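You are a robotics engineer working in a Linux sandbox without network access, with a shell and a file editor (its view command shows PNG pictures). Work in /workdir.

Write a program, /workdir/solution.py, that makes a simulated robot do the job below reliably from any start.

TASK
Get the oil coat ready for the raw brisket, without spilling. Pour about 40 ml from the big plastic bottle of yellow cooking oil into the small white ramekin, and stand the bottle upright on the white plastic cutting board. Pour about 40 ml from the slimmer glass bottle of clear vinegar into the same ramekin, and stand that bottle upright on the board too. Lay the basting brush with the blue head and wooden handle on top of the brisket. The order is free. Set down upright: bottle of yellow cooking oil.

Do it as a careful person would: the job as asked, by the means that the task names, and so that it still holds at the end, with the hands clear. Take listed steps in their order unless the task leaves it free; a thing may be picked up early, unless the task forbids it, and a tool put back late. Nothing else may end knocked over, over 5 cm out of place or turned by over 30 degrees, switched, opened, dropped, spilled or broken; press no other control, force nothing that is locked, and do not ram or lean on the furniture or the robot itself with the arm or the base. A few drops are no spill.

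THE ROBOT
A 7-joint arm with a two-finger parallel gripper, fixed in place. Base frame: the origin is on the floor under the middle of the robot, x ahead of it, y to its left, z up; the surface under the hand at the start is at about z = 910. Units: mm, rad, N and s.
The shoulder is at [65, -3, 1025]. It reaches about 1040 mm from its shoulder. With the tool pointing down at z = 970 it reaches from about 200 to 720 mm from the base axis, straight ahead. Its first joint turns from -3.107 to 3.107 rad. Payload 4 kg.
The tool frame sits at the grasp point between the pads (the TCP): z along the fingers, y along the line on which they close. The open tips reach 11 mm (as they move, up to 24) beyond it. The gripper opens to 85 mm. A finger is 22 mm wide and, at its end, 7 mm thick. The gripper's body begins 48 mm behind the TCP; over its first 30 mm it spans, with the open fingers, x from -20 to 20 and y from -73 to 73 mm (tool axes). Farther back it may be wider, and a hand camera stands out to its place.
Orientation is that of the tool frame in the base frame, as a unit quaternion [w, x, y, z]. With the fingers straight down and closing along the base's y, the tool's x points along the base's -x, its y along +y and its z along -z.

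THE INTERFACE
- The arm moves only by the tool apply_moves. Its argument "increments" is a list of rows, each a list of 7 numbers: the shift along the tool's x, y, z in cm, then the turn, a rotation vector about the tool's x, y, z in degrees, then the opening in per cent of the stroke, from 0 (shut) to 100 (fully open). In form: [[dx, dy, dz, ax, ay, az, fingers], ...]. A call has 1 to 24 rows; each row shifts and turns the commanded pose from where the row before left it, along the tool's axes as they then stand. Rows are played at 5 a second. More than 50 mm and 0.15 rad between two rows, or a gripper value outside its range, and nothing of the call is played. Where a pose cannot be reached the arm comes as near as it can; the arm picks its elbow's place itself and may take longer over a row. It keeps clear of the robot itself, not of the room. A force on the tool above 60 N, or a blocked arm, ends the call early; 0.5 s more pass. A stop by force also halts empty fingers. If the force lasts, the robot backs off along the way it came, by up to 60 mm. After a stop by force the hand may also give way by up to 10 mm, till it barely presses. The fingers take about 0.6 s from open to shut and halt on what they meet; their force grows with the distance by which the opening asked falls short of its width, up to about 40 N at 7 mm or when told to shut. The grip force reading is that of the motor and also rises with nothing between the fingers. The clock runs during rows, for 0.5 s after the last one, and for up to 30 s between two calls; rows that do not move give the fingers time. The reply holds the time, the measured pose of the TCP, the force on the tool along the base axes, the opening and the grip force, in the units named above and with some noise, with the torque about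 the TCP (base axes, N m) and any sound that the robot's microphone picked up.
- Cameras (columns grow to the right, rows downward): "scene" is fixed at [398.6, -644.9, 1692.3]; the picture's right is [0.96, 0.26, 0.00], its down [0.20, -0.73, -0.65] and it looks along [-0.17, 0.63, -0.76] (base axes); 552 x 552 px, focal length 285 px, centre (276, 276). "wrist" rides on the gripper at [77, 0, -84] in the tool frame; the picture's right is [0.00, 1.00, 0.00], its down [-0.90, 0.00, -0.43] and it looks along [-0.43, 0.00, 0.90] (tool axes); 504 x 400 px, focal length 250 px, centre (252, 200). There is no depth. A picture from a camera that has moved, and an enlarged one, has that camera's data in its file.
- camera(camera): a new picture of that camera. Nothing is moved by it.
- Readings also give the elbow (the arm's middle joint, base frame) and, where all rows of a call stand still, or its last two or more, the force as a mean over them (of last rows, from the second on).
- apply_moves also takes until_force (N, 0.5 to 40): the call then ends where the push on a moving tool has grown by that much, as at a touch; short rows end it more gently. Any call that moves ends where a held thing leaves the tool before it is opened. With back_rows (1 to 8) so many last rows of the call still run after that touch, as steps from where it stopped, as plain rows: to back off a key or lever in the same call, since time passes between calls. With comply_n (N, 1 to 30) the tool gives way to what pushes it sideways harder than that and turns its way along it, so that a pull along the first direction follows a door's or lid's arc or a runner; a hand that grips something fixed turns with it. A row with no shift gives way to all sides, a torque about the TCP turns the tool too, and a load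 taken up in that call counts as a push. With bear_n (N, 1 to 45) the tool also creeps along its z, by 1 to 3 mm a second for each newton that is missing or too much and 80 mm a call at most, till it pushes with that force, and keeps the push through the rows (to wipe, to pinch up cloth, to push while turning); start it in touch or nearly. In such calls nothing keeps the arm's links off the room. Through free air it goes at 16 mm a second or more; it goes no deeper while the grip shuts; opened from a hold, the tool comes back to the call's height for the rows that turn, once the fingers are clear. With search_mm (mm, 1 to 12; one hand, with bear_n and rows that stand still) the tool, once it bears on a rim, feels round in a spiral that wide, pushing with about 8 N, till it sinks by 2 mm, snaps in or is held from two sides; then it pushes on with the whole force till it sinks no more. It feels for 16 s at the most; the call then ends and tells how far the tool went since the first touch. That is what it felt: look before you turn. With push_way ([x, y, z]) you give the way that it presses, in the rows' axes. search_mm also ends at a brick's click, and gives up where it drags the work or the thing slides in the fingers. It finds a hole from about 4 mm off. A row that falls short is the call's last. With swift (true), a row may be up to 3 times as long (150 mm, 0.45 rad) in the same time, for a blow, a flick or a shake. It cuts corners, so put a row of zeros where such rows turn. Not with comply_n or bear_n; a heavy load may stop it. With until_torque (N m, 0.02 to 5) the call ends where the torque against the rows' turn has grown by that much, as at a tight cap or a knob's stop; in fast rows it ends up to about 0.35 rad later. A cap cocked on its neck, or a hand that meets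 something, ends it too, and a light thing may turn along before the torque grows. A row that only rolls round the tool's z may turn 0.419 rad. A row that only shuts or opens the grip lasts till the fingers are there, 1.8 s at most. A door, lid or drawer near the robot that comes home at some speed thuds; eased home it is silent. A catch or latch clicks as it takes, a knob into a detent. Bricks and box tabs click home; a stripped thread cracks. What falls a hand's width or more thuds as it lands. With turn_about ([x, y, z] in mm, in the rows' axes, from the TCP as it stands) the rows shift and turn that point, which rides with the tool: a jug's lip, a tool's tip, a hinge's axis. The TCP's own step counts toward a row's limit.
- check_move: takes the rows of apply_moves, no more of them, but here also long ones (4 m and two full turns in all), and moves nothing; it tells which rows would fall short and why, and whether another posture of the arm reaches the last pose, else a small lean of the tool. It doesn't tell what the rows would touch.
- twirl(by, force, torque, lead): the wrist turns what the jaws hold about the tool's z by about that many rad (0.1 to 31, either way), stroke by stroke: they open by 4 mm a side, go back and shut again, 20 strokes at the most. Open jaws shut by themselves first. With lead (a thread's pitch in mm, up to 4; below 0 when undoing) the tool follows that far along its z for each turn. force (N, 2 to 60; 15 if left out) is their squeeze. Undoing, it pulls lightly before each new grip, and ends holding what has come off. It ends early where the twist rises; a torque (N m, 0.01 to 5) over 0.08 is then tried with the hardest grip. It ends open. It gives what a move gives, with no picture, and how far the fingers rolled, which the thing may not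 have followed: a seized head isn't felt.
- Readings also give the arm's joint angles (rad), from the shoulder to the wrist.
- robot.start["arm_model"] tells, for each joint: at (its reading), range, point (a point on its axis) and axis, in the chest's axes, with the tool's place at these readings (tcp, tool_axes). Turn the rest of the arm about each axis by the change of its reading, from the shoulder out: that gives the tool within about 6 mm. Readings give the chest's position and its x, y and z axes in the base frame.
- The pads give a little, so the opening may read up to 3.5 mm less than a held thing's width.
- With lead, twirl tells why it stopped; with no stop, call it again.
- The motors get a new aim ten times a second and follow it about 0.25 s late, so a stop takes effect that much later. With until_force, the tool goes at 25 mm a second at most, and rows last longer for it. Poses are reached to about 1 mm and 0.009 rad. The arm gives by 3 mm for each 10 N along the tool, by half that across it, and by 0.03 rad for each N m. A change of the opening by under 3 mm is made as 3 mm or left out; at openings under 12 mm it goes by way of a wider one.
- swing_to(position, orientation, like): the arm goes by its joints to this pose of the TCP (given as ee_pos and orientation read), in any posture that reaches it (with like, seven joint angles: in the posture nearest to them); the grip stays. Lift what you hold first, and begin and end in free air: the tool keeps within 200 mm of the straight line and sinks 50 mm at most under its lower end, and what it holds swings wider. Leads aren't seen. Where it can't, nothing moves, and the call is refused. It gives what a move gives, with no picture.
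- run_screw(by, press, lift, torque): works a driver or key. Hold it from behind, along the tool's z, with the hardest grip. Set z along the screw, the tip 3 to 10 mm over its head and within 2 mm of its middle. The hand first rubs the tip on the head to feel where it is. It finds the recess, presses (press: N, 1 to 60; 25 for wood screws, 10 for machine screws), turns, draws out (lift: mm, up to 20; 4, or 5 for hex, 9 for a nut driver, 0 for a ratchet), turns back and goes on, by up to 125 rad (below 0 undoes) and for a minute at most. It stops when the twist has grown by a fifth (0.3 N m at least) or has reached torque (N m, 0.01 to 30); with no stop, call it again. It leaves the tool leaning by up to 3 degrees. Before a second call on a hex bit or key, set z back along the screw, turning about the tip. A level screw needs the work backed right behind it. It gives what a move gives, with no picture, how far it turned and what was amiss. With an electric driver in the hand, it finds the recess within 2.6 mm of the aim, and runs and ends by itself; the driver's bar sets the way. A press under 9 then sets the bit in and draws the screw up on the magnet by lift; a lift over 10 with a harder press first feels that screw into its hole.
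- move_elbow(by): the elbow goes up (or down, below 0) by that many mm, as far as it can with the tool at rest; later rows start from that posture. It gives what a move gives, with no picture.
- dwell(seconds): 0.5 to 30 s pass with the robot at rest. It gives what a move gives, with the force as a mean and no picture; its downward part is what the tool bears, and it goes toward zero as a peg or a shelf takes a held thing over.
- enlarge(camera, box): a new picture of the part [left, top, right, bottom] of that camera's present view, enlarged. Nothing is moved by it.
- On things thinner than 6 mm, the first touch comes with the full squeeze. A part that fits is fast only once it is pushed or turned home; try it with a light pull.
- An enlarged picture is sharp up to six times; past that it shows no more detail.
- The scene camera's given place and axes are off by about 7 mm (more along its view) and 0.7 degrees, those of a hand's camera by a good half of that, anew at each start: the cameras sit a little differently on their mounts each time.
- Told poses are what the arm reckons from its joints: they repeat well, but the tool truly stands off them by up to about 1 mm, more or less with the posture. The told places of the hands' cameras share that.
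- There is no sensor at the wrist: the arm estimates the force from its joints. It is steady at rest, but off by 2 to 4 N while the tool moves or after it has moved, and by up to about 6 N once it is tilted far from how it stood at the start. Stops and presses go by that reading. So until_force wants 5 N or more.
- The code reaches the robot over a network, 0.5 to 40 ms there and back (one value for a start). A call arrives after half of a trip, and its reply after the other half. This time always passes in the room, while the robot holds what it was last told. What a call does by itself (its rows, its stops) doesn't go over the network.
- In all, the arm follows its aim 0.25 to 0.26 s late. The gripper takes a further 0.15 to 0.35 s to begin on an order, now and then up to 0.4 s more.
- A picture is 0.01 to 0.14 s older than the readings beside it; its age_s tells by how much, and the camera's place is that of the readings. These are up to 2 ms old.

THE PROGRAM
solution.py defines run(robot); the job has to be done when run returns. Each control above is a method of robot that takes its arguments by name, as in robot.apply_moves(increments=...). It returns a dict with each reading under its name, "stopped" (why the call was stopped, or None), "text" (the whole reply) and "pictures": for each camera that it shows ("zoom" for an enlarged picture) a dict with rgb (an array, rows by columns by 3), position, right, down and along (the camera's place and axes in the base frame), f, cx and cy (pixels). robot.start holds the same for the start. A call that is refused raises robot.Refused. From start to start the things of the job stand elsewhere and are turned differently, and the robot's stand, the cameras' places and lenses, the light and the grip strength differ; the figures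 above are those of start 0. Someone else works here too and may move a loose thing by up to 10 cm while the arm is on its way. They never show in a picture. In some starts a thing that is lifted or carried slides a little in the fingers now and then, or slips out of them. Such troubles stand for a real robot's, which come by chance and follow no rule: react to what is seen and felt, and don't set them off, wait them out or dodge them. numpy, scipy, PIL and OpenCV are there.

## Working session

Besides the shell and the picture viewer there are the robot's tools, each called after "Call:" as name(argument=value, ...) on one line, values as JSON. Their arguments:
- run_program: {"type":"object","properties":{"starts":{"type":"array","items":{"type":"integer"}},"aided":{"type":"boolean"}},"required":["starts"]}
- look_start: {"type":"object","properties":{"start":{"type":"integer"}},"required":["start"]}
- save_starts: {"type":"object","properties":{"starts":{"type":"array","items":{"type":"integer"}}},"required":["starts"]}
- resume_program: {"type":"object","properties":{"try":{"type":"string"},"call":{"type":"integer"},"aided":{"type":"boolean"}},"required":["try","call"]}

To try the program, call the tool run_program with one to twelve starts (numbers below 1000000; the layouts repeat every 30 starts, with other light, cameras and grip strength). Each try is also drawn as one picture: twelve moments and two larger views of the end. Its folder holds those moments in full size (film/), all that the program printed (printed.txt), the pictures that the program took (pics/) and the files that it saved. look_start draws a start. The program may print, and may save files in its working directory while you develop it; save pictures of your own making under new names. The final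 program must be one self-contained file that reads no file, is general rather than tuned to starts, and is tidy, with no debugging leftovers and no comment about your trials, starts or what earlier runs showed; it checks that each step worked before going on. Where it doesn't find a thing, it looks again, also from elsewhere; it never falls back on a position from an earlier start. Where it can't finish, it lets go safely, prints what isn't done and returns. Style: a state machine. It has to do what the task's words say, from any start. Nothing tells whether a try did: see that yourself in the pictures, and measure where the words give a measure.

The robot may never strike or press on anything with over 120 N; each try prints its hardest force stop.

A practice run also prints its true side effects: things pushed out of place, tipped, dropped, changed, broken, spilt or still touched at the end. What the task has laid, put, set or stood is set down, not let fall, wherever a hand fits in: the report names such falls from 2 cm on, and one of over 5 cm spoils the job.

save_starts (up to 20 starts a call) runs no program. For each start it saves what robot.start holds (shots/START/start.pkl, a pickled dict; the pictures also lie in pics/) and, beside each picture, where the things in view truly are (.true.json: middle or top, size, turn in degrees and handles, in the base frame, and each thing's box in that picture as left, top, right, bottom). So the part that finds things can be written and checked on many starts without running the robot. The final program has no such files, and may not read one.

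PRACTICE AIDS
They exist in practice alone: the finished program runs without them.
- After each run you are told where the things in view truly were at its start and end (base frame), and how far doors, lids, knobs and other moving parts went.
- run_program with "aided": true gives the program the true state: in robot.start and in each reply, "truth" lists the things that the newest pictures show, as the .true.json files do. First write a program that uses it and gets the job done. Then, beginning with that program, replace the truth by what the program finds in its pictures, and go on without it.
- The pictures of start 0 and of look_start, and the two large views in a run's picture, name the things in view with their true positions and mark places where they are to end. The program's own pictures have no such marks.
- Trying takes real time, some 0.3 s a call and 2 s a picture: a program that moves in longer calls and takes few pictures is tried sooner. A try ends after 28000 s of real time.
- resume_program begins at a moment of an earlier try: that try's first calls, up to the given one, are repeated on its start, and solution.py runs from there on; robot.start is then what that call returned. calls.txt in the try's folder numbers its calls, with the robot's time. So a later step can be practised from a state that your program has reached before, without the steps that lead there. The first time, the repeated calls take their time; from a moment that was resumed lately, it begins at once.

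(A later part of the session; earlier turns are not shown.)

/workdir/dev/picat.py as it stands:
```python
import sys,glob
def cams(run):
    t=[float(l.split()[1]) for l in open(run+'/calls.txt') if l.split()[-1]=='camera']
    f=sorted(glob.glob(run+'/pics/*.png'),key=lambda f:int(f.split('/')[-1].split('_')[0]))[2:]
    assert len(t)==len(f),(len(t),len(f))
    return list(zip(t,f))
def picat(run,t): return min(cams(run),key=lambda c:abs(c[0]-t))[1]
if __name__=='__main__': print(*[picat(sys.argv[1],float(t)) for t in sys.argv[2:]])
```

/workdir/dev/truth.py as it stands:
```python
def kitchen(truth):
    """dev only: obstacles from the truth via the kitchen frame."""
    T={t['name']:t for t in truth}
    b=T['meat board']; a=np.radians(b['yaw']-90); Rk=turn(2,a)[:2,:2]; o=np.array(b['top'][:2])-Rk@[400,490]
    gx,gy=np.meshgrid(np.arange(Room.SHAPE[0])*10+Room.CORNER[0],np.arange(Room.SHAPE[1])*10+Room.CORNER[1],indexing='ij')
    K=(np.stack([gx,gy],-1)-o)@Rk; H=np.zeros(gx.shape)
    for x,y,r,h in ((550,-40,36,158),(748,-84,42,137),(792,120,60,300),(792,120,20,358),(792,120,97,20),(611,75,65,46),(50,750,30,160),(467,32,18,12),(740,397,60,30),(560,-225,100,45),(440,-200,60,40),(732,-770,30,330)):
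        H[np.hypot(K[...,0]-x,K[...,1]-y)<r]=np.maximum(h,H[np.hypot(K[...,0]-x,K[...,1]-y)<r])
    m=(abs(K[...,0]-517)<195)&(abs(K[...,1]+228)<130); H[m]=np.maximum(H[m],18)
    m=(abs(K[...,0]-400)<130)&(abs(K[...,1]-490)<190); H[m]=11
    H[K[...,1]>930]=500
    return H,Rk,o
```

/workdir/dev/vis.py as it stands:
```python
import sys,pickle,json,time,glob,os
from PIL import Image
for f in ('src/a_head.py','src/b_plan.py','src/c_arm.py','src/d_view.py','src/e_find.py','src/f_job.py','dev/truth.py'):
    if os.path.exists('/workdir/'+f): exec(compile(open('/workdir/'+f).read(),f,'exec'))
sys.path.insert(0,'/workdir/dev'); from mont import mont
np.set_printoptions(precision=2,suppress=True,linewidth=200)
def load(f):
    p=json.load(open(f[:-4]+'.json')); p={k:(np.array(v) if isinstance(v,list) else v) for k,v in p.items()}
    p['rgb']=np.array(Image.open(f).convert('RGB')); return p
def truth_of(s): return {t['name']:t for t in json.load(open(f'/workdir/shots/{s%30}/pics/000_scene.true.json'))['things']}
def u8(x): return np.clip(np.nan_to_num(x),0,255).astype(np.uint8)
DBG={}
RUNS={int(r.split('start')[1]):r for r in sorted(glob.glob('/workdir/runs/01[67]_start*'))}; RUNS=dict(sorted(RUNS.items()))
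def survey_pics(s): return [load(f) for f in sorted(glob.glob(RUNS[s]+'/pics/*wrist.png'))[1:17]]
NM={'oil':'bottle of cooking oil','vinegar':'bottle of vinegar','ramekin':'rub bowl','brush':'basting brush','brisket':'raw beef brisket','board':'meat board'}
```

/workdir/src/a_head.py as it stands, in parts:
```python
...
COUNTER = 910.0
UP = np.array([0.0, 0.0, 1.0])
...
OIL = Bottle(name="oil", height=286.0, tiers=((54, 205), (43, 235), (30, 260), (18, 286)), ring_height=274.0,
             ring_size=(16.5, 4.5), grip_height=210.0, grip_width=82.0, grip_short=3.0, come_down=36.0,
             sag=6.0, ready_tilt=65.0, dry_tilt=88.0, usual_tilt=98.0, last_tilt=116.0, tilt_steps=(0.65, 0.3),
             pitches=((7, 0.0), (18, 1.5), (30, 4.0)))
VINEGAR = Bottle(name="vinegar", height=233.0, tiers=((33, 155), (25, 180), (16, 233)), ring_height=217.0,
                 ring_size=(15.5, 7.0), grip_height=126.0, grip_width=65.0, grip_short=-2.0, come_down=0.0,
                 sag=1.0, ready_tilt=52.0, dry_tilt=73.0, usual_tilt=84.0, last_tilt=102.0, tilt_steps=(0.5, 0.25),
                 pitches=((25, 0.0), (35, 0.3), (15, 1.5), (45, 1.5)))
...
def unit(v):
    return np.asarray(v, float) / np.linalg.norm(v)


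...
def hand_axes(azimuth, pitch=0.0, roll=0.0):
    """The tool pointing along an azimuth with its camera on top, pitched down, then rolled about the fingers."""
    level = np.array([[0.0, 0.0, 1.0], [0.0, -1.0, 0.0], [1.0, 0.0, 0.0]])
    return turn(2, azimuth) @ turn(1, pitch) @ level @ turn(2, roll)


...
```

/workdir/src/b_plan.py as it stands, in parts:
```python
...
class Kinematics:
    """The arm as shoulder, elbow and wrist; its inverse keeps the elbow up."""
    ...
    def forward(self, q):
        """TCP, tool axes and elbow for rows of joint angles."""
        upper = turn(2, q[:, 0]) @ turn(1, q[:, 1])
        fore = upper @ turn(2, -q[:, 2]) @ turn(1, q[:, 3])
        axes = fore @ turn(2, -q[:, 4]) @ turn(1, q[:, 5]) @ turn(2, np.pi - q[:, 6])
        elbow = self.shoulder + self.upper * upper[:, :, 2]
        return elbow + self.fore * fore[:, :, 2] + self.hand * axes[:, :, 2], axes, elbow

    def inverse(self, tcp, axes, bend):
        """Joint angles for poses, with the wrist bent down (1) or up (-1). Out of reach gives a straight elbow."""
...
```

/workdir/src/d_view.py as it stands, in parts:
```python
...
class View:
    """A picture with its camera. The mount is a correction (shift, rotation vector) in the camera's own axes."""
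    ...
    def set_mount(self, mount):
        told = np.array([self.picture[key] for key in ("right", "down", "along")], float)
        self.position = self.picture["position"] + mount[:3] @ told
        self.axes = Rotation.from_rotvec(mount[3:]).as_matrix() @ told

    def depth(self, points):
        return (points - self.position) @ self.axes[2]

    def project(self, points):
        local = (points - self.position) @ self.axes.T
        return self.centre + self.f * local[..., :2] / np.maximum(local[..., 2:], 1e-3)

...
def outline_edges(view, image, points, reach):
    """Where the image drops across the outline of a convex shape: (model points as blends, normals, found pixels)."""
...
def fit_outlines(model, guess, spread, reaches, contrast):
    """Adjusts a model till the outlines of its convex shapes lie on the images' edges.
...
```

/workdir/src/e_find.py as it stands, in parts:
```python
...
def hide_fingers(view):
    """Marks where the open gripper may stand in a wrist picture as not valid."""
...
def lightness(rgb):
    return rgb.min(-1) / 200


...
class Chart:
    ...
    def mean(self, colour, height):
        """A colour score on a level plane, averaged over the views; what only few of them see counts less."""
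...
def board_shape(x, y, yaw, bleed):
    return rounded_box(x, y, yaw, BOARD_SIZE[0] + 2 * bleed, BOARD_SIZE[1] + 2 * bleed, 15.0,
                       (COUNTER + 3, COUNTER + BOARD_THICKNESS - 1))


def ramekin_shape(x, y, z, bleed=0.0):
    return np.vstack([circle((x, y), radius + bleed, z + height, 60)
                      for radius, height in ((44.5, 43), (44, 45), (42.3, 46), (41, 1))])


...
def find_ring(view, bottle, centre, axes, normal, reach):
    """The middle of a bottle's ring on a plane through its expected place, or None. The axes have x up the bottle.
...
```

View /workdir/dev/m.png

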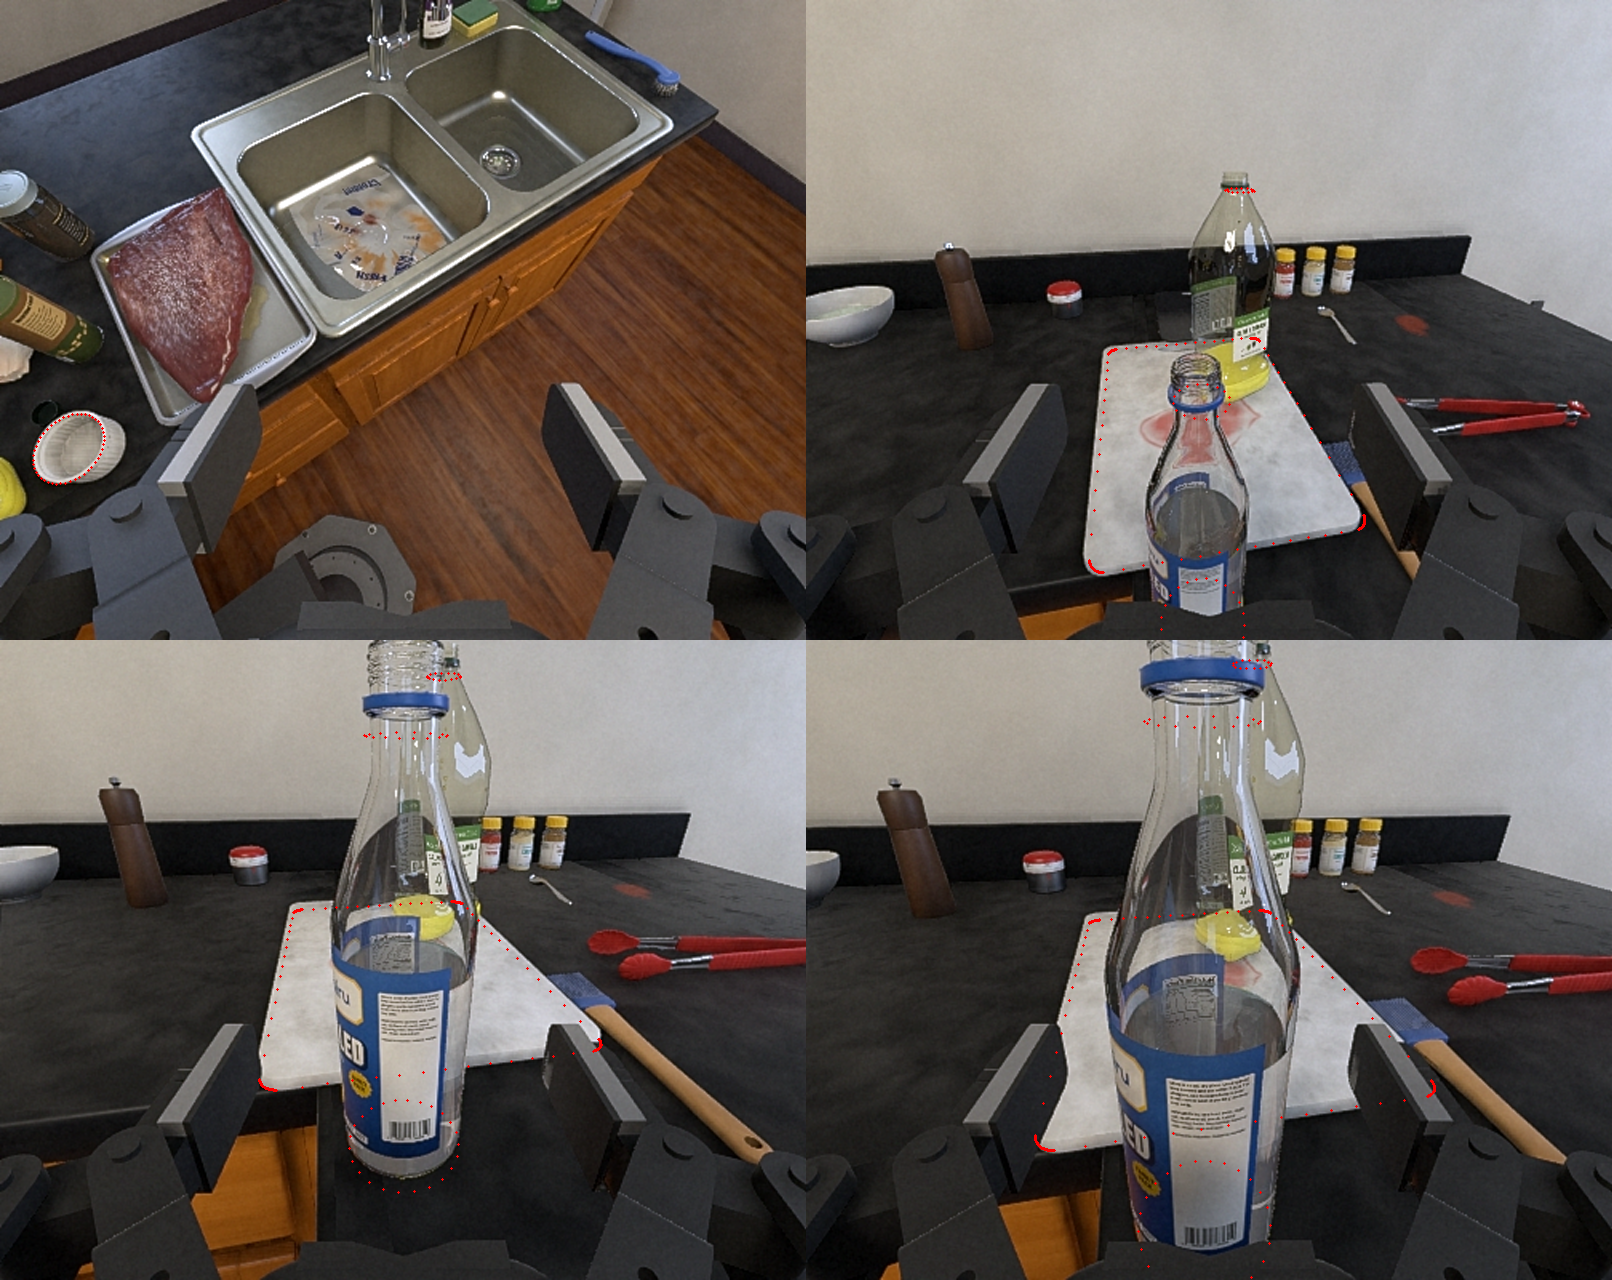

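```bash
cd /workdir; cat > dev/t27.py <<'E'
exec(open('/workdir/dev/vis.py').read())
for s in range(30):
    st=pickle.load(open(f'shots/{s}/start.pkl','rb')); T=truth_of(s); k=Kinematics(st)
    tcp,ax,el=k.forward(np.array([st['joint angles']]))
    z=lambda n:(T[NM[n]].get('centre') or T[NM[n]].get('top'))[2] if NM[n] in T else None
    print(s,st['chest position'],np.round(np.array(st['chest axes'])[2],4),'fk-told',tcp[0]-st['ee_pos'],[z(n) for n in ('oil','vinegar','ramekin','board')])
E
python3 dev/t27.py; for r in runs/018_* runs/019_* runs/024_* runs/025_start2; do echo $r; grep -E "^   ring|bias|ramekin \[|mount|touch" $r/log.txt | grep -v find_ | head -14 | cut -c1-150; done
```

```text
0 [0.0, -0.1, 1024.7] [0. 0. 1.] fk-told [ 0.61 -1.9   0.06] [1053.0, 1026.0, 933.0, 921.0]
1 [0.1, -0.0, 1024.7] [0. 0. 1.] fk-told [ -4.21 -14.52  -4.65] [1053.0, 1026.0, 933.0, 921.0]
2 [-0.1, -0.1, 1024.8] [0. 0. 1.] fk-told [  0.08 -12.86   5.78] [1053.0, 1026.0, 933.0, 921.0]
3 [-0.0, -0.0, 1024.9] [0. 0. 1.] fk-told [ 1.36 -1.27 -0.1 ] [1053.0, 1026.0, 933.0, 921.0]
4 [0.0, 0.1, 1024.9] [0. 0. 1.] fk-told [ 0.86 -1.2   0.29] [1053.0, 1026.0, 933.0, 921.0]
5 [0.2, 0.1, 1024.7] [0. 0. 1.] fk-told [ 0.82 -1.14 -0.01] [1053.0, 1026.0, 933.0, 921.0]
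6 [0.1, -0.0, 1024.6] [0. 0. 1.] fk-told [ 1.25 -1.49 -0.35] [1053.0, 1026.0, 933.0, 921.0]
7 [0.0, -0.0, 1024.8] [0. 0. 1.] fk-told [ -0.61 -15.03  -3.92] [1053.0, 1026.0, 933.0, 921.0]
8 [-0.0, 0.1, 1024.7] [0. 0. 1.] fk-told [ 2.06 -0.91 -0.19] [1053.0, 1026.0, 933.0, 921.0]
9 [0.0, -0.1, 1024.9] [0. 0. 1.] fk-told [ 1.67 -0.25  0.16] [1053.0, 1026.0, 933.0, 921.0]
10 [0.1, 0.1, 1024.9] [0. 0. 1.] fk-told [  3.15 -13.21   5.47] [1053.0, 1026.0, 933.0, 921.0]
11 [-0.0, 0.1, 1024.6] [0. 0. 1.] fk-told [-2.33 -0.22  0.4 ] [1053.0, 1026.0, 933.0, 921.0]
12 [-0.2, -0.2, 1024.8] [0. 0. 1.] fk-told [ 1.39 -1.24 -0.29] [1053.0, 1026.0, 933.0, 921.0]
13 [0.1, -0.0, 1025.0] [0. 0. 1.] fk-told [-3.16 -1.36  0.42] [1053.0, 1026.0, 933.0, 921.0]
14 [-0.0, 0.0, 1024.8] [0. 0. 1.] fk-told [-1.98 -0.87  0.06] [1053.0, 1026.0, 933.0, 921.0]
15 [0.0, 0.0, 1024.8] [0. 0. 1.] fk-told [ 3.01 -0.62 -0.36] [1053.0, 1026.0, 933.0, 921.0]
16 [-0.2, 0.1, 1024.9] [0. 0. 1.] fk-told [ 0.81 -1.39  0.02] [1053.0, 1026.0, 933.0, 921.0]
17 [0.1, -0.0, 1024.7] [0. 0. 1.] fk-told [-4.1   2.58  0.51] [1053.0, 1026.0, 933.0, 921.0]
18 [0.1, 0.0, 1024.8] [0. 0. 1.] fk-told [-6.24 -0.31 -0.24] [1053.0, 1026.0, 933.0, 921.0]
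19 [-0.0, -0.1, 1024.9] [0. 0. 1.] fk-told [ 2.46 -0.44 -0.24] [1053.0, 1026.0, 933.0, 921.0]
20 [-0.1, -0.0, 1024.9] [0. 0. 1.] fk-told [ 0.85 -0.74  0.54] [1053.0, 1026.0, 933.0, 921.0]
21 [-0.1, 0.2, 1024.6] [0. 0. 1.] fk-told [ 2.64 -0.   -0.24] [1053.0, 1026.0, 933.0, 921.0]
22 [-0.1, -0.0, 1024.8] [0. 0. 1.] fk-told [ -4.39 -13.55  -4.62] [1053.0, 1026.0, 933.0, 921.0]
23 [0.0, 0.1, 1025.0] [0. 0. 1.] fk-told [ 1.19 -1.69  0.39] [1053.0, 1026.0, 933.0, 921.0]
24 [0.1, -0.1, 1024.9] [0. 0. 1.] fk-told [ 1.5  -0.04  0.13] [1053.0, 1026.0, 933.0, 921.0]
25 [0.2, -0.1, 1024.8] [0. 0. 1.] fk-told [ 0.47 -1.57 -0.52] [1053.0, 1026.0, 933.0, 921.0]
26 [0.1, 0.1, 1024.8] [0. 0. 1.] fk-told [-2.5   0.61  0.4 ] [1053.0, 1026.0, 933.0, 921.0]
27 [0.1, -0.2, 1024.7] [0. 0. 1.] fk-told [ 1.07 -1.53  0.01] [1053.0, 1026.0, 933.0, 921.0]
28 [0.2, -0.1, 1024.7] [0. 0. 1.] fk-told [-3.29  0.18  0.41] [1053.0, 1026.0, 933.0, 921.0]
29 [-0.1, 0.2, 1024.8] [0. 0. 1.] fk-told [-2.36 -1.02  0.18] [1053.0, 1026.0, 933.0, 921.0]
runs/018_start13
   mount [-4.3  0.  -5. ] [ 2.8 -1.4  1.6] 0.89
   ring [0.  2.7 2.7] vs truth [ 0.  -0.8 -3.3]
   ring [-2.   0.5 -0. ] vs truth [ 0.  -0.4 -3.3]
   ring [-1.7 -0.4  0. ] vs truth [ 0.  -0.8 -3.3]
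   touch [ 574.2  258.5 1120.2] [-0.4 -0.4  1.3]
   hold ring [64.5  0.3 -0. ] bias [-1.8 -0.7  0. ] gap 82.8 mid [-67.5  -0.3   0. ] true (array([-67.5,   0. ,   4.1]), 0)
   hold ring [61.5 -0.7 -0. ] bias [-1.8 -0.7  0. ] gap 81.1 mid [-70.5   0.8   0. ] true (array([-70.4,   0.5,   4. ]), 64)
   ramekin [0. 0. 0.] 0.0 vs truth [-1.4 -0.2]
   hold ring [60.8 -0.7 -0. ] bias [-1.8 -0.7  0. ] gap 81.1 mid [-71.2   0.8   0. ] true (array([-70.2,   0.6,   3.8]), 1)
   touch [ 496.1  694.1 1134.7] [ 0.  -0.5  1.2]
   ring [ 0.  -1.4 -1.7] vs truth [ 0.  -0.8 -4.7]
   mount [-3.4 -0.6 -4.1] [ 4.  -0.8  1.2] 0.89
   ring [ 0.   1.2 11.1] vs truth [ 0.  -0.3 -4.1]
   ring [-2.8  0.8 -0. ] vs truth [ 0.   0.5 -4.1]
runs/018_start3
   mount [-1.8 -1.  -5.6] [-0.   0.3  1.8] 0.88
   ring [ 0.  -0.1  0. ] vs truth [ 0.   0.7 -3.5]
   ring [-1.5  0.9 -0. ] vs truth [ 0.   1.6 -3.5]
   ring [-1.  -0.7  0. ] vs truth [ 0.   0.8 -3.5]
   touch [ 575.3  157.4 1120.6] [-1.2  2.  -2.1]
   hold ring [64.9  0.1  0. ] bias [-1.3 -0.6  0. ] gap 83.2 mid [-67.1  -0.1  -0. ] true (array([-67.1,  -1.3,   4.3]), 0)
   hold ring [62.6 -4.   0. ] bias [-1.3 -0.6  0. ] gap 82.3 mid [-69.1   4.4  -0. ] true (array([-70.1,   2.3,   2. ]), 61)
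   ramekin [0. 0. 0.] 0.0 vs truth [-0.5 -1.5]
   hold ring [62.9 -4.5  0. ] bias [-1.3 -0.6  0. ] gap 81.9 mid [-68.8   4.9  -0. ] true (array([-68.7,   1.6,   1. ]), 3)
   touch [ 498.5  595.2 1134.5] [-0.1  2.6 -4.4]
   ring [ 0.  -5.4 -6.7] vs truth [ 0.   1.5 -3.4]
   mount [-1.9 -1.3 -5.6] [0.1 0.3 2.2] 0.88
   ring [0.  1.  5.3] vs truth [ 0.   1.6 -2.8]
   ring [-1.5 -0.1  0. ] vs truth [ 0.   1.5 -2.8]
runs/019_start25
runs/019_start3
   mount [-1.8 -1.1 -5. ] [0.2 0.2 1.7] 0.86
   ring [0.  2.5 4.1] vs truth [0.  0.6 0.3]
   ring [-1.2  1.  -0. ] vs truth [0.  1.5 0.3]
   ring [-0.6 -0.9  0. ] vs truth [0.  0.6 0.3]
   touch [ 577.2  161.  1120.7] [-1.5  2.6 -3.2]
   hold ring [63.3  0.  -0. ] bias [-0.4  0.3 -0. ] gap 83.2 mid [-67.7  -0.    0. ] true (array([-67.6,  -1.1,  -0.6]), 0)
   hold ring [60.9 -5.5 -0. ] bias [-0.4  0.3 -0. ] gap 81.9 mid [-69.5   6.3   0. ] true (array([-71.3,   2.1,  -1.9]), 61)
   ramekin [ 0.7 -1.4  1.7] 1.0 vs truth [ 0.1 -3.1]
   hold ring [61.8 -6.   0. ] bias [-0.4  0.3 -0. ] gap 81.9 mid [-68.6   6.6  -0. ] true (array([-69.3,   1.7,  -3.1]), 4)
   touch [ 498.1  593.8 1135.5] [-0.5  2.3 -2.7]
   ring [  0.  -16.2 -25.3] vs truth [ 0.  -0.6 15.8]
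   mount [-1.7 -1.3 -5.5] [0.2 0.3 1.9] 0.86
   ring [ 0.  -1.2 -0.6] vs truth [0.  1.4 0.9]
   ring [-0.1  0.8  0. ] vs truth [0.  2.2 0.9]
runs/024_start25
   mount [ 2.2 -2.5  2.7] [ 3.1  3.6 -1. ] 0.84
   ring [0.  0.8 2.6] vs truth [0.  0.9 3.3]
   ring [-0.3  0.3 -0. ] vs truth [0.  1.1 3.3]
   ring [-0.3 -0.7 -0. ] vs truth [0.  0.5 3.3]
   touch [ 576.4  261.5 1121.1] [ 5.2 -9.9  1.4]
   hold ring [62.7 -0.2  3. ] bias [-0.2  1.4  0. ] gap 82.8 mid [-68.3   0.1   3. ] true (array([-67.8,  -0.1,   0.5]), 0)
   hold ring [55.3 -3.9  3. ] bias [-0.2  1.4  0. ] gap 79.2 mid [-75.5   2.7   3. ] true (array([-74.9,   2.9,   1.4]), 63)
   ramekin [-1.4 -0.2  1. ] 0.99 vs truth [0.9 0.3]
   hold ring [52.5 -6.2  3. ] bias [-0.2  1.4  0. ] gap 77.2 mid [-78.1   4.6   3. ] true (array([-79.6,   2.8,   1. ]), 3)
   touch [ 457.9  696.9 1155. ] [ 3.  -6.8 -2.3]
   ring [ 0.  -4.9 -1.5] vs truth [0.  0.8 2.5]
   ring [ 0.   0.  -2.9] vs truth [0.  0.1 0.4]
   ring [-0.9  1.2  0. ] vs truth [0.  1.3 0.4]
   ring [-0.6 -0.2  0. ] vs truth [0.  1.2 0.4]
runs/024_start3
   mount [-1.4 -1.8 -5.8] [0.6 0.3 1.4] 0.85
   ring [0.  2.7 4.7] vs truth [0.  1.1 1.1]
   ring [-0.7  0.4  0. ] vs truth [0.  1.5 1.1]
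   ring [-0.3 -0.4 -0. ] vs truth [0.  1.1 1.1]
   touch [ 576.2  158.9 1121.5] [-1.6  1.4 -1.5]
   hold ring [61.6 -0.   3. ] bias [0.1 0.8 0. ] gap 82.3 mid [-69.4   0.    3. ] true (array([-69.8,  -0.7,   2.9]), 0)
   hold ring [59.  -7.2  3. ] bias [0.1 0.8 0. ] gap 80.8 mid [-71.5   4.4   3. ] true (array([-73.7,   4.1,  -1.3]), 60)
   ramekin [ 1.1 -2.4  1.5] 1.0 vs truth [ 0.7 -4.1]
   hold ring [60.5 -7.4  3. ] bias [0.1 0.8 0. ] gap 80.4 mid [-69.9   4.3   3. ] true (array([-72. ,   3. ,  -1.7]), 5)
   touch [ 501.9  594.6 1137.8] [-1.3  1.  -1.1]
   ring [  0.   -1.8 -12.8] vs truth [ 0.   1.6 -1.1]
   ring [ 0.  -0.7 -0.8] vs truth [0.  1.9 0.7]
   ring [-0.2  0.9 -0. ] vs truth [0.  2.8 0.7]
   ring [ 0.  -0.2 -0. ] vs truth [0.  2.6 0.7]
runs/025_start2
   mount [0.3 0.5 2.4] [-4.5 -4.   0.6] 0.86
   ring [ 0.  -2.5  1.8] vs truth [ 0.  -0.8  0.2]
   ring [ 0.   0.4 -0.2] vs truth [ 0.  -0.5  0. ]
   touch [ 534.8  109.7 1150.6] [-0.5  0.1 -2.3]
   ring [0.  0.7 0.2] vs truth [ 0.  -0.3 -0.3]
   ring [0.  0.4 1.5] vs truth [0.  0.9 0.4]
   ring [-0.6  0.6  0. ] vs truth [0.  1.5 0.4]
   ring [-0.6 -0.1  0. ] vs truth [0.  1.3 0.4]
   touch [ 539.6  -85.3 1122.2] [-0.3 -1.9  2.9]
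   hold ring [61.3  0.4  3. ] bias [ 0.1  0.9 -0. ] gap 81.5 mid [-69.7  -0.2   3. ] true (array([-69.8,  -0.7,   3.9]), 0)
   hold ring [58. -9.  3.] bias [ 0.1  0.9 -0. ] gap 79.5 mid [-72.1   5.7   3. ] true (array([-74.8,   4.4,   4.8]), 60)
   ramekin [-2.7  3.9  4.7] 1.0 vs truth [-3.2  2.6]
   hold ring [47.5 -8.5  3. ] bias [ 0.1  0.9 -0. ] gap 76.6 mid [-82.5   7.4   3. ] true (array([-80.9,   5.8,   8.2]), 6)
   touch [ 701.3  280.3 1146.5] [ 1.4 -2.6  1.1]
```

```bash
cd /workdir; cat > dev/t28.py <<'E'
exec(open('/workdir/dev/vis.py').read())
from picat import cams
run=sys.argv[1]; D=pickle.load(open(run+'/looks.pkl','rb')); C=cams(run)
def shapes(T,bb,rb,off):
    b=T['meat board']; r=T['rub bowl'][0]
    return board_shape(*b[0][:2],np.radians(b[1]),bb)+off, ramekin_shape(*r[:2],COUNTER,rb)+off
T=D[20]['truth']; bal=D[20]['balance']
groups={'survey1':range(0,20)}
groups['level']=[i for i in range(20,len(D)) if D[i]['state'] in('grasp','stand') and abs(D[i]['axes'][2,0])>0.97]
groups['pour']=[i for i in range(20,len(D)) if D[i]['state']=='pour'][::4]
groups['all']=list(groups['survey1'])+groups['level']+groups['pour']
for g,I in groups.items():
    views=[hide_fingers(View(load(C[i][1]),np.zeros(6),bal)) for i in I]; images=[lightness(v.rgb) for v in views]
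    if not views: continue
    for name,sp in (('mount',[1e-4]*3),('mount+xyz',[10]*3)):
        def model(p):
            for v in views: v.set_mount(p[:6])
            return [(v,im,s) for v,im in zip(views,images) for s in shapes(T,p[6],p[7],p[8:11])]
        p,ag=fit_outlines(model,np.r_[D[20]['mount'],0.5,0.5,0,0,0],np.array([10,10,10,.02,.02,.02,.5,.5,*sp]),(18,9,5,3,2),0.1)
        print(g,len(I),name,p[:3],np.degrees(p[3:6]),p[6:8],p[8:],round(ag,2))
E
python3 dev/t28.py runs/025_start19; python3 dev/t28.py runs/025_start2
```

```text
survey1 20 mount [ 2.39  1.07 -1.43] [ 0.29 -0.03  0.08] [1.25 1.4 ] [ 0. -0. -0.] 0.64
survey1 20 mount+xyz [ 3.   -3.62  0.43] [ 0.7  -0.06  0.05] [0.88 1.42] [ 1.12 -1.05 -1.13] 0.68
level 25 mount [2.78 4.89 9.72] [ 0.67 -0.6   0.35] [-1.07  0.5 ] [-0. -0.  0.] 0.39
level 25 mount+xyz [-2.15 -5.74  4.66] [ 0.55 -0.56  0.33] [-1.87  0.5 ] [-5.38 -1.13 13.28] 0.4
pour 9 mount [ 4.05 -1.12 -0.1 ] [ 0.34 -1.05 -0.46] [-0.08  0.37] [ 0. -0.  0.] 0.65
pour 9 mount+xyz [ 2.14 -7.26  5.8 ] [ 0.35 -1.07  0.08] [1.57 1.55] [8.37 6.09 0.1 ] 0.65
all 54 mount [ 6.91  0.52 -0.37] [ 0.39  0.34 -0.01] [1.26 1.6 ] [0. 0. 0.] 0.43
all 54 mount+xyz [ 1.48  0.18 -3.61] [ 0.33 -0.19  0.04] [0.82 1.4 ] [ 0.56 -0.9   3.83] 0.47
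survey1 20 mount [-1.56  1.62  1.96] [-0.54 -0.48  0.09] [0.76 1.41] [-0. -0. -0.] 0.74
survey1 20 mount+xyz [0.41 0.94 2.14] [-0.46 -0.38  0.05] [0.52 1.46] [-0.36 -1.11  0.89] 0.79
level 19 mount [-9.69 -2.86  3.07] [-0.04 -0.37  0.1 ] [0.49 0.5 ] [-0. -0.  0.] 0.52
level 19 mount+xyz [-12.54  -2.8   -1.37] [ 0.08 -0.51  0.18] [0.49 0.5 ] [-2.56  4.09  1.08] 0.52
pour 9 mount [3.13 3.08 4.36] [-1.    0.01 -0.35] [0.5  0.57] [-0.  0. -0.] 1.0
pour 9 mount+xyz [6.98 1.25 1.54] [-0.53  0.58 -1.15] [0.5  0.58] [-0.11  0.41 -4.17] 1.0
all 48 mount [1.3  4.02 2.84] [-0.73 -0.25  0.02] [0.75 1.42] [-0. -0.  0.] 0.76
all 48 mount+xyz [1.47 2.6  3.51] [-0.56 -0.28  0.06] [0.47 1.37] [-0.75 -1.04 -0.1 ] 0.81
```

```bash
cd /workdir; cat > dev/t29.py <<'E'
exec(open('/workdir/dev/vis.py').read())
from picat import cams
kin=Kinematics(pickle.load(open('shots/0/start.pkl','rb')))
for run in sys.argv[1:]:
  D=pickle.load(open(run+'/looks.pkl','rb')); C=cams(run); print(run)
  for i,d in enumerate(D):
    if i>=len(C): break
    if d['state'] in('grasp','stand') and d['bottle'] is None or i<20:
        v=View(load(C[i][1]),D[max(i,20)]['mount'],D[max(i,20)]['balance']); 
        if i<20: hide_fingers(v)
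        for b in (OIL,VINEGAR):
            c=d['truth'][NM[b.name]][0]+(b.ring_height-b.height/2)*UP
            px=v.project(c)
            if v.depth(c)<50 or np.any(px<15) or np.any(px>v.size-15): continue
            up=hand_axes(np.arctan2(*(c-v.position)[1::-1])); n=unit(c-v.position)
            r=find_ring(v,b,c,up,n,25.)
            if r is None: continue
            e=r-c; side=unit(np.cross(n,UP)); above=np.cross(side,n)
            print(' t %5.1f %-7s'%(d['t'],b.name),'tcp',d['tcp'].round(),'az %4.0f pitch %3.0f'%(np.degrees(np.arctan2(d['axes'][1,2],d['axes'][0,2])),-np.degrees(np.arcsin(d['axes'][2,2]))),'dist %3.0f depr %3.0f'%(np.linalg.norm(c-v.position),-np.degrees(np.arcsin(n[2]))),'px',px.round(),'above %5.1f side %5.1f'%(e@above,e@side))
E
python3 dev/t29.py runs/025_start19 | head -70; grep swing runs/025_start19/log.txt | sed -n '21,30p'
```

```text
runs/025_start19
 t   7.6 vinegar tcp [ 235.  303. 1390.] az  100 pitch  41 dist 419 depr  65 px [377. 362.] above   2.5 side  -1.0
 t   9.0 vinegar tcp [ 308.  247. 1390.] az   85 pitch  41 dist 394 depr  75 px [321. 285.] above   3.1 side   0.0
 t  10.5 oil     tcp [ 363.  174. 1390.] az   70 pitch  41 dist 334 depr  75 px [326. 305.] above   3.9 side  -1.0
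 t  10.5 vinegar tcp [ 363.  174. 1390.] az   70 pitch  41 dist 394 depr  75 px [262. 234.] above   1.6 side   1.8
 t  11.9 oil     tcp [ 398.   90. 1390.] az   55 pitch  41 dist 331 depr  77 px [260. 244.] above   8.0 side   0.9
 t  11.9 vinegar tcp [ 398.   90. 1390.] az   55 pitch  41 dist 419 depr  65 px [200. 204.] above   2.0 side   2.9
 t  13.3 oil     tcp [ 410.   -1. 1390.] az   40 pitch  41 dist 356 depr  65 px [191. 208.] above   2.7 side   2.6
 t  13.3 vinegar tcp [ 410.   -1. 1390.] az   40 pitch  41 dist 463 depr  55 px [133. 191.] above   1.8 side   3.0
 t  14.7 oil     tcp [ 398.  -91. 1390.] az   25 pitch  41 dist 401 depr  53 px [120. 193.] above   2.1 side   3.3
 t  14.7 vinegar tcp [ 398.  -91. 1390.] az   25 pitch  41 dist 519 depr  47 px [ 65. 196.] above   1.2 side   3.0
 t  16.1 oil     tcp [ 363. -175. 1390.] az   10 pitch  41 dist 460 depr  45 px [ 45. 195.] above   2.0 side   3.3
 t  33.4 oil     tcp [ 438.  -43. 1370.] az  -15 pitch  60 dist 353 depr  58 px [102. 272.] above  11.4 side   3.4
 t  33.4 vinegar tcp [ 438.  -43. 1370.] az  -15 pitch  60 dist 474 depr  49 px [ 46. 309.] above   1.3 side   1.2
 t  34.7 oil     tcp [ 437.   42. 1370.] az    5 pitch  60 dist 314 depr  73 px [173. 226.] above   0.5 side   2.0
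 t  34.7 vinegar tcp [ 437.   42. 1370.] az    5 pitch  60 dist 419 depr  58 px [ 98. 240.] above   0.7 side   2.4
 t  36.0 oil     tcp [ 418.  125. 1370.] az   25 pitch  60 dist 300 depr  90 px [252. 216.] above   6.6 side  -0.8
 t  36.0 vinegar tcp [ 418.  125. 1370.] az   25 pitch  60 dist 379 depr  71 px [166. 202.] above   0.6 side   3.1
 t  37.8 oil     tcp [ 381.  202. 1370.] az   44 pitch  60 dist 315 depr  72 px [326. 242.] above   3.4 side  -2.6
 t  37.8 vinegar tcp [ 381.  202. 1370.] az   44 pitch  60 dist 359 depr  84 px [237. 194.] above   2.0 side   2.7
 t  39.6 vinegar tcp [ 328.  268. 1370.] az   65 pitch  60 dist 366 depr  78 px [306. 220.] above   2.4 side  -3.1
 t  74.4 oil     tcp [ 329.  116. 1226.] az    8 pitch  45 dist 200 depr  53 px [245. 118.] above   3.9 side   1.7
 t  74.4 vinegar tcp [ 329.  116. 1226.] az    8 pitch  45 dist 273 depr  52 px [116. 171.] above   2.4 side   1.1
 t  76.1 oil     tcp [ 393.  125. 1206.] az    8 pitch  45 dist 150 depr  68 px [243. 188.] above   3.3 side   2.4
 t  76.1 vinegar tcp [ 393.  125. 1206.] az    8 pitch  45 dist 238 depr  55 px [ 89. 234.] above   1.8 side   0.7
 t  99.9 oil     tcp [ 392.  496. 1237.] az   25 pitch  45 dist 195 depr  55 px [249. 125.] above   4.2 side   2.1
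 t 110.2 oil     tcp [ 540.  453. 1247.] az  115 pitch  -0 dist 228 depr  35 px [242. 241.] above   4.8 side  -3.3
 t 112.2 oil     tcp [ 526.  458. 1166.] az  115 pitch  -0 dist 182 depr  16 px [254. 158.] above   7.6 side  -2.4
 t 113.8 oil     tcp [ 507.  503. 1167.] az  115 pitch  -0 dist 138 depr  22 px [252. 185.] above   6.7 side  -2.3
 t 122.5 oil     tcp [ 488.  545. 1137.] az  115 pitch  -0 dist  87 depr  14 px [255. 150.] above   8.7 side  -1.0
 t 192.4 oil     tcp [ 540.  458. 1247.] az  115 pitch   0 dist 221 depr  37 px [249. 246.] above   5.4 side  -3.6
 t 197.6 oil     tcp [ 396.  163. 1183.] az   80 pitch   0 dist 484 depr   8 px [271. 119.] above   6.2 side  -5.3
 t 197.6 vinegar tcp [ 396.  163. 1183.] az   80 pitch   0 dist 225 depr  38 px [247. 250.] above   5.2 side  -3.0
 t 200.4 vinegar tcp [ 393.  171. 1036.] az   80 pitch  -0 dist 171 depr  -3 px [254.  60.] above   9.9 side   0.2
 t 202.0 vinegar tcp [ 404.  218. 1036.] az   80 pitch  -0 dist 124 depr  -5 px [248.  52.] above   9.6 side   0.3
 t 229.8 oil     tcp [ 410.  275. 1194.] az  105 pitch   0 dist 364 depr  12 px [372. 145.] above   6.3 side  -4.9
 t 229.8 vinegar tcp [ 410.  275. 1194.] az  105 pitch   0 dist 218 depr  39 px [249. 256.] above   5.8 side  -4.0
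 t 309.5 oil     tcp [ 406.  266. 1194.] az  100 pitch  -0 dist 376 depr  12 px [354. 142.] above   6.5 side  -4.6
 t 309.5 vinegar tcp [ 406.  266. 1194.] az  100 pitch  -0 dist 224 depr  38 px [246. 251.] above   5.9 side  -3.3
 t 312.2 vinegar tcp [ 399.  274. 1047.] az  100 pitch  -0 dist 169 depr  -4 px [253.  59.] above   9.0 side  -0.1
 t 313.8 vinegar tcp [ 394.  322. 1047.] az  100 pitch  -0 dist 122 depr  -5 px [246.  51.] above   9.4 side   0.2
 t 404.2 oil     tcp [ 409.  266. 1194.] az  100 pitch  -0 dist 376 depr  12 px [351. 143.] above   5.5 side  -3.5
 t 404.2 vinegar tcp [ 409.  266. 1194.] az  100 pitch  -0 dist 226 depr  37 px [244. 250.] above   5.3 side  -3.2
 t 406.9 vinegar tcp [ 400.  274. 1047.] az  100 pitch  -0 dist 171 depr  -3 px [252.  59.] above   9.1 side   0.3
 t 408.5 vinegar tcp [ 396.  322. 1048.] az  100 pitch   0 dist 123 depr  -5 px [243.  52.] above   9.4 side   0.5
 t 438.4 oil     tcp [ 417.  340. 1194.] az  110 pitch   0 dist 297 depr  16 px [394. 162.] above   5.8 side  -3.2
 t 438.4 vinegar tcp [ 417.  340. 1194.] az  110 pitch   0 dist 218 depr  39 px [249. 255.] above   5.2 side  -2.5
   swing [0.54, 0.63, -0.29, 0.7, -0.77, 1.53, 0.19] off 0.05 t 68.2
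   swing [0.82, -0.47, 0.1, 1.69, 0.23, 1.65, -0.73] off 0.05 t 72.5
   swing [1.04, -0.52, 0.0, 1.91, 0.63, 1.26, -0.95] off 0.0 t 74.4
   swing [0.28, 0.87, 0.0, 0.85, 1.6, -1.73, -1.42] off 0.04 t 110.2
   swing [-0.46, 0.29, 0.0, 2.18, 1.8, -1.75, -0.66] off 0.02 t 197.6
   swing [0.53, -0.11, 0.0, 1.21, -0.85, 1.75, 1.1] off 0.02 t 244.1
   swing [0.27, -0.11, 0.0, 1.21, -0.85, 1.75, 1.1] off 0.04 t 245.5
   swing [0.01, -0.11, 0.0, 1.21, -0.85, 1.75, 1.1] off 0.03 t 246.9
   swing [-0.26, -0.11, 0.0, 1.21, -0.85, 1.75, 1.1] off 0.02 t 248.3
   swing [-0.52, -0.11, 0.0, 1.21, -0.85, 1.75, 1.1] off 0.05 t 249.6
```

```bash
cd /workdir; cat > dev/t30.py <<'E'
exec(open('/workdir/dev/vis.py').read())
from picat import cams
kin=Kinematics(pickle.load(open('shots/0/start.pkl','rb')))
for run in sys.argv[1:]:
  D=pickle.load(open(run+'/looks.pkl','rb')); C=cams(run); print(run); O=[]; V=[]
  for i,d in enumerate(D):
    if i>=len(C): break
    if not(d['state'] in('grasp','stand') and d['bottle'] is None or i<20): continue
    v=View(load(C[i][1]),D[max(i,20)]['mount'],D[max(i,20)]['balance']); hide_fingers(v)
    q=kin.inverse(d['tcp'][None],d['axes'][None],1 if i<20 or d['axes'][2,2]<-.6 else -1)[0]
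    v.q=q; V.append(v); k=len(V)-1
    for b in (OIL,VINEGAR):
        c=d['truth'][NM[b.name]][0]+(b.ring_height-b.height/2+(0.5 if b is VINEGAR else 0))*UP; px=v.project(c)
        if v.depth(c)<50 or np.any(px<15) or np.any(px>v.size-15): continue
        n=unit(c-v.position); r=find_ring(v,b,c,hand_axes(np.arctan2(*(c-v.position)[1::-1])),n,25.)
        if r is not None and (b is VINEGAR or n[2]>-.85): O.append((k,c,v.project(r)))
  T=D[20]['truth']; bd=T['meat board']; images=[lightness(v.rgb) for v in V]; E=[]
  sh=lambda bb,rb:(board_shape(*bd[0][:2],np.radians(bd[1]),bb),ramekin_shape(*T['rub bowl'][0][:2],COUNTER,rb))
  for k in range(20):
    for j,s in enumerate(sh(1,1)):
        if V[k].depth(s.mean(0))>30:
            bl,nr,fd,h=outline_edges(V[k],images[k],s,6); m=h>0.1
            if m.sum()>10: E.append((k,j,bl[m][::4],nr[m][::4],fd[m][::4]))
  def pose(p):
    for v in V:
        v.set_mount(p[:6]); t0,a0,_=kin.forward(v.q[None]); t1,a1,_=kin.forward((v.q+p[14:21])[None]); R=a1[0]@a0[0].T
        W=Rotation.from_rotvec(p[11:14]).as_matrix(); piv=np.array([0,0,910.])
        v.position=piv+W@(t1[0]+R@(v.position-t0[0])-piv)+p[8:11]; v.axes=v.axes@R.T@W.T
  def parts(p):
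    pose(p); S=sh(*p[6:8])
    return np.concatenate([(V[k].project(c)-px)*V[k].depth(c)/250 for k,c,px in O]),np.concatenate([((bl@V[k].project(S[j])-fd)*nr).sum(1) for k,j,bl,nr,fd in E])
  for name,free in (('mount',[]),('xyz',[8,9,10]),('world',range(8,14)),('joints',range(14,21)),('q2',[15]),('q4',[17]),('both',range(8,21))):
    full=np.array([6,6,6,.01,.01,.01,.5,.5,10,10,10,.02,.02,.02]+[.02]*7); sp=full*1e-5; sp[:8]=full[:8]; sp[list(free)]=full[list(free)]; g=np.zeros(21); g[6:8]=1
    def res(p):
        a,b=parts(p); e=np.r_[a/0.6,b/1.0]; return np.r_[np.sign(e)*np.sqrt(np.log1p(e**2)),(p-g)/sp]
    r=optimize.least_squares(res,g,x_scale=sp,max_nfev=25); p=r.x; a,b=parts(p)
    print('%-6s cost %4.0f ring %.2f edge %.2f'%(name,r.cost,np.median(abs(a)),np.median(abs(b))),p[:3],np.degrees(p[3:6]),p[6:8],'world',p[8:11],np.degrees(p[11:14]),'q',np.degrees(p[14:]))
E
python3 dev/t30.py runs/025_start19 runs/025_start2 runs/024_start3 runs/024_start25
```

```text
runs/025_start19
mount  cost  381 ring 1.28 edge 0.68 [ 3.91  3.9  -0.51] [0.02 0.13 0.06] [1.1  1.27] world [ 0.  0. -0.] [-0.  0.  0.] q [ 0.  0. -0.  0. -0.  0. -0.]
xyz    cost  366 ring 1.12 edge 0.65 [ 4.24  3.14 -1.14] [0.08 0.11 0.03] [0.91 1.16] world [-0.19  0.98 -1.51] [-0.  0.  0.] q [ 0.  0. -0.  0.  0.  0. -0.]
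world  cost  353 ring 0.79 edge 0.63 [ 4.9   3.17 -2.45] [ 0.05  0.06 -0.12] [0.81 1.26] world [-0.26  0.37 -1.92] [-0.18 -0.01  0.18] q [ 0.  0.  0.  0.  0.  0. -0.]
joints cost  271 ring 0.47 edge 0.50 [ 0.41  0.72 -1.24] [ 0.16 -0.45 -0.17] [0.74 1.41] world [0. 0. 0.] [ 0. -0.  0.] q [ 0.43  0.47  0.31 -0.45 -0.05  0.44  0.01]
q2     cost  362 ring 1.07 edge 0.65 [ 2.74  2.96 -1.42] [ 0.08 -0.01  0.08] [0.87 1.34] world [0. 0. 0.] [-0. -0.  0.] q [ 0.    0.19 -0.    0.   -0.    0.   -0.  ]
q4     cost  365 ring 1.52 edge 0.59 [ 3.16  2.09 -1.02] [0.15 0.02 0.07] [0.9 1.4] world [ 0.  0. -0.] [-0.  0.  0.] q [ 0.    0.   -0.    0.08  0.    0.   -0.  ]
both   cost  230 ring 0.30 edge 0.43 [-0.33  1.98  0.69] [ 0.11 -0.38 -0.14] [0.55 1.19] world [ 1.61  0.83 -0.84] [ 0.15 -0.18  0.11] q [ 0.1   0.45  0.19 -0.35  0.01  0.45  0.16]
runs/025_start2
mount  cost  233 ring 0.45 edge 0.54 [-1.37  1.05  2.06] [-0.5  -0.47  0.11] [0.7  1.34] world [0. 0. 0.] [-0. -0.  0.] q [ 0. -0. -0. -0. -0. -0.  0.]
xyz    cost  208 ring 0.41 edge 0.47 [0.24 0.8  2.9 ] [-0.42 -0.39  0.09] [0.41 1.38] world [ 0.63  1.   -0.1 ] [ 0. -0.  0.] q [0. 0. 0. 0. 0. 0. 0.]
world  cost  208 ring 0.37 edge 0.48 [0.31 0.64 2.9 ] [-0.4  -0.39  0.08] [0.4  1.38] world [ 0.68  0.92 -0.47] [-0.01 -0.04  0.02] q [0. 0. 0. 0. 0. 0. 0.]
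joints cost  214 ring 0.34 edge 0.49 [0.96 0.63 2.94] [-0.42 -0.33 -0.2 ] [0.62 1.4 ] world [0. 0. 0.] [ 0. -0.  0.] q [ 0.29  0.06  0.15 -0.17 -0.02  0.08  0.15]
q2     cost  233 ring 0.48 edge 0.54 [-1.35  1.13  2.09] [-0.51 -0.47  0.11] [0.71 1.34] world [0. 0. 0.] [-0. -0.  0.] q [ 0.   -0.01 -0.   -0.   -0.   -0.    0.  ]
q4     cost  231 ring 0.48 edge 0.52 [-1.09  1.1   2.15] [-0.49 -0.43  0.11] [0.72 1.35] world [0. 0. 0.] [-0. -0.  0.] q [ 0.    0.   -0.   -0.03 -0.    0.    0.  ]
both   cost  203 ring 0.32 edge 0.48 [0.97 0.76 3.75] [-0.39 -0.33 -0.12] [0.41 1.34] world [ 0.42  1.06 -0.27] [ 0.04 -0.11  0.09] q [ 0.08  0.13  0.08 -0.08  0.03  0.01  0.15]
runs/024_start3
mount  cost  283 ring 0.57 edge 0.61 [-3.02 -1.15 -6.2 ] [-0.07  0.01  0.29] [1.07 1.62] world [0. 0. 0.] [-0. -0.  0.] q [ 0.  0. -0.  0. -0.  0.  0.]
xyz    cost  253 ring 0.44 edge 0.53 [-2.92 -0.55 -4.52] [-0.03  0.01  0.28] [0.83 1.55] world [0.61 0.75 0.94] [-0. -0.  0.] q [ 0.  0. -0.  0.  0.  0.  0.]
world  cost  246 ring 0.47 edge 0.51 [-2.1  -1.12 -4.62] [0.05 0.04 0.22] [0.8  1.51] world [ 0.91  0.62 -1.19] [ 0.02 -0.18  0.08] q [0. 0. 0. 0. 0. 0. 0.]
joints cost  264 ring 0.57 edge 0.55 [-2.49 -1.69 -5.98] [-0.   -0.06  0.02] [1.   1.65] world [0. 0. 0.] [ 0. -0.  0.] q [ 0.28  0.03  0.1  -0.12 -0.01  0.09  0.08]
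q2     cost  283 ring 0.56 edge 0.61 [-3.06 -1.19 -6.24] [-0.07  0.01  0.29] [1.07 1.62] world [0. 0. 0.] [-0. -0.  0.] q [ 0.    0.01 -0.    0.   -0.    0.    0.  ]
q4     cost  283 ring 0.58 edge 0.61 [-3.04 -1.16 -6.25] [-0.07  0.01  0.29] [1.07 1.62] world [0. 0. 0.] [-0. -0.  0.] q [ 0.   -0.   -0.    0.01 -0.    0.    0.  ]
both   cost  234 ring 0.41 edge 0.44 [-2.32 -0.58 -4.14] [-0.01  0.05  0.06] [0.8  1.45] world [ 1.63  0.71 -1.72] [ 0.11 -0.26  0.04] q [ 0.03  0.03 -0.06 -0.01  0.04  0.06  0.16]
runs/024_start25
mount  cost  299 ring 0.75 edge 0.62 [ 1.08 -0.02  4.83] [ 0.27  0.38 -0.03] [0.59 1.47] world [-0. -0.  0.] [ 0. -0. -0.] q [-0.  0. -0.  0.  0.  0. -0.]
xyz    cost  243 ring 0.46 edge 0.47 [ 2.25 -2.05  3.71] [ 0.32  0.42 -0.07] [0.89 1.64] world [-1.77 -0.7   0.15] [ 0.  0. -0.] q [-0.  0.  0.  0.  0.  0. -0.]
world  cost  242 ring 0.50 edge 0.47 [ 2.13 -2.17  3.69] [ 0.33  0.41 -0.06] [0.89 1.61] world [-1.8  -0.6   0.23] [ 0.05  0.05 -0.01] q [ 0.  0. -0.  0.  0.  0. -0.]
joints cost  241 ring 0.52 edge 0.45 [ 0.87 -0.63  3.99] [0.19 0.33 0.22] [0.88 1.49] world [-0. -0.  0.] [ 0. -0. -0.] q [-0.26 -0.21 -0.18  0.2   0.05  0.   -0.15]
q2     cost  299 ring 0.77 edge 0.61 [1.04 0.01 4.67] [ 0.26  0.37 -0.03] [0.59 1.47] world [-0. -0.  0.] [ 0. -0. -0.] q [-0.    0.02 -0.    0.    0.    0.   -0.  ]
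q4     cost  280 ring 0.67 edge 0.59 [ 1.09 -0.75  3.56] [ 0.27  0.32 -0.02] [0.7  1.46] world [-0. -0.  0.] [ 0. -0. -0.] q [-0.  -0.   0.   0.1  0.   0.  -0. ]
both   cost  221 ring 0.38 edge 0.43 [ 0.66 -1.37  4.1 ] [0.24 0.2  0.14] [1.02 1.54] world [-0.6  -0.59 -0.6 ] [ 0.18 -0.05 -0.07] q [-0.06  0.02 -0.19 -0.03  0.03  0.1  -0.23]
```

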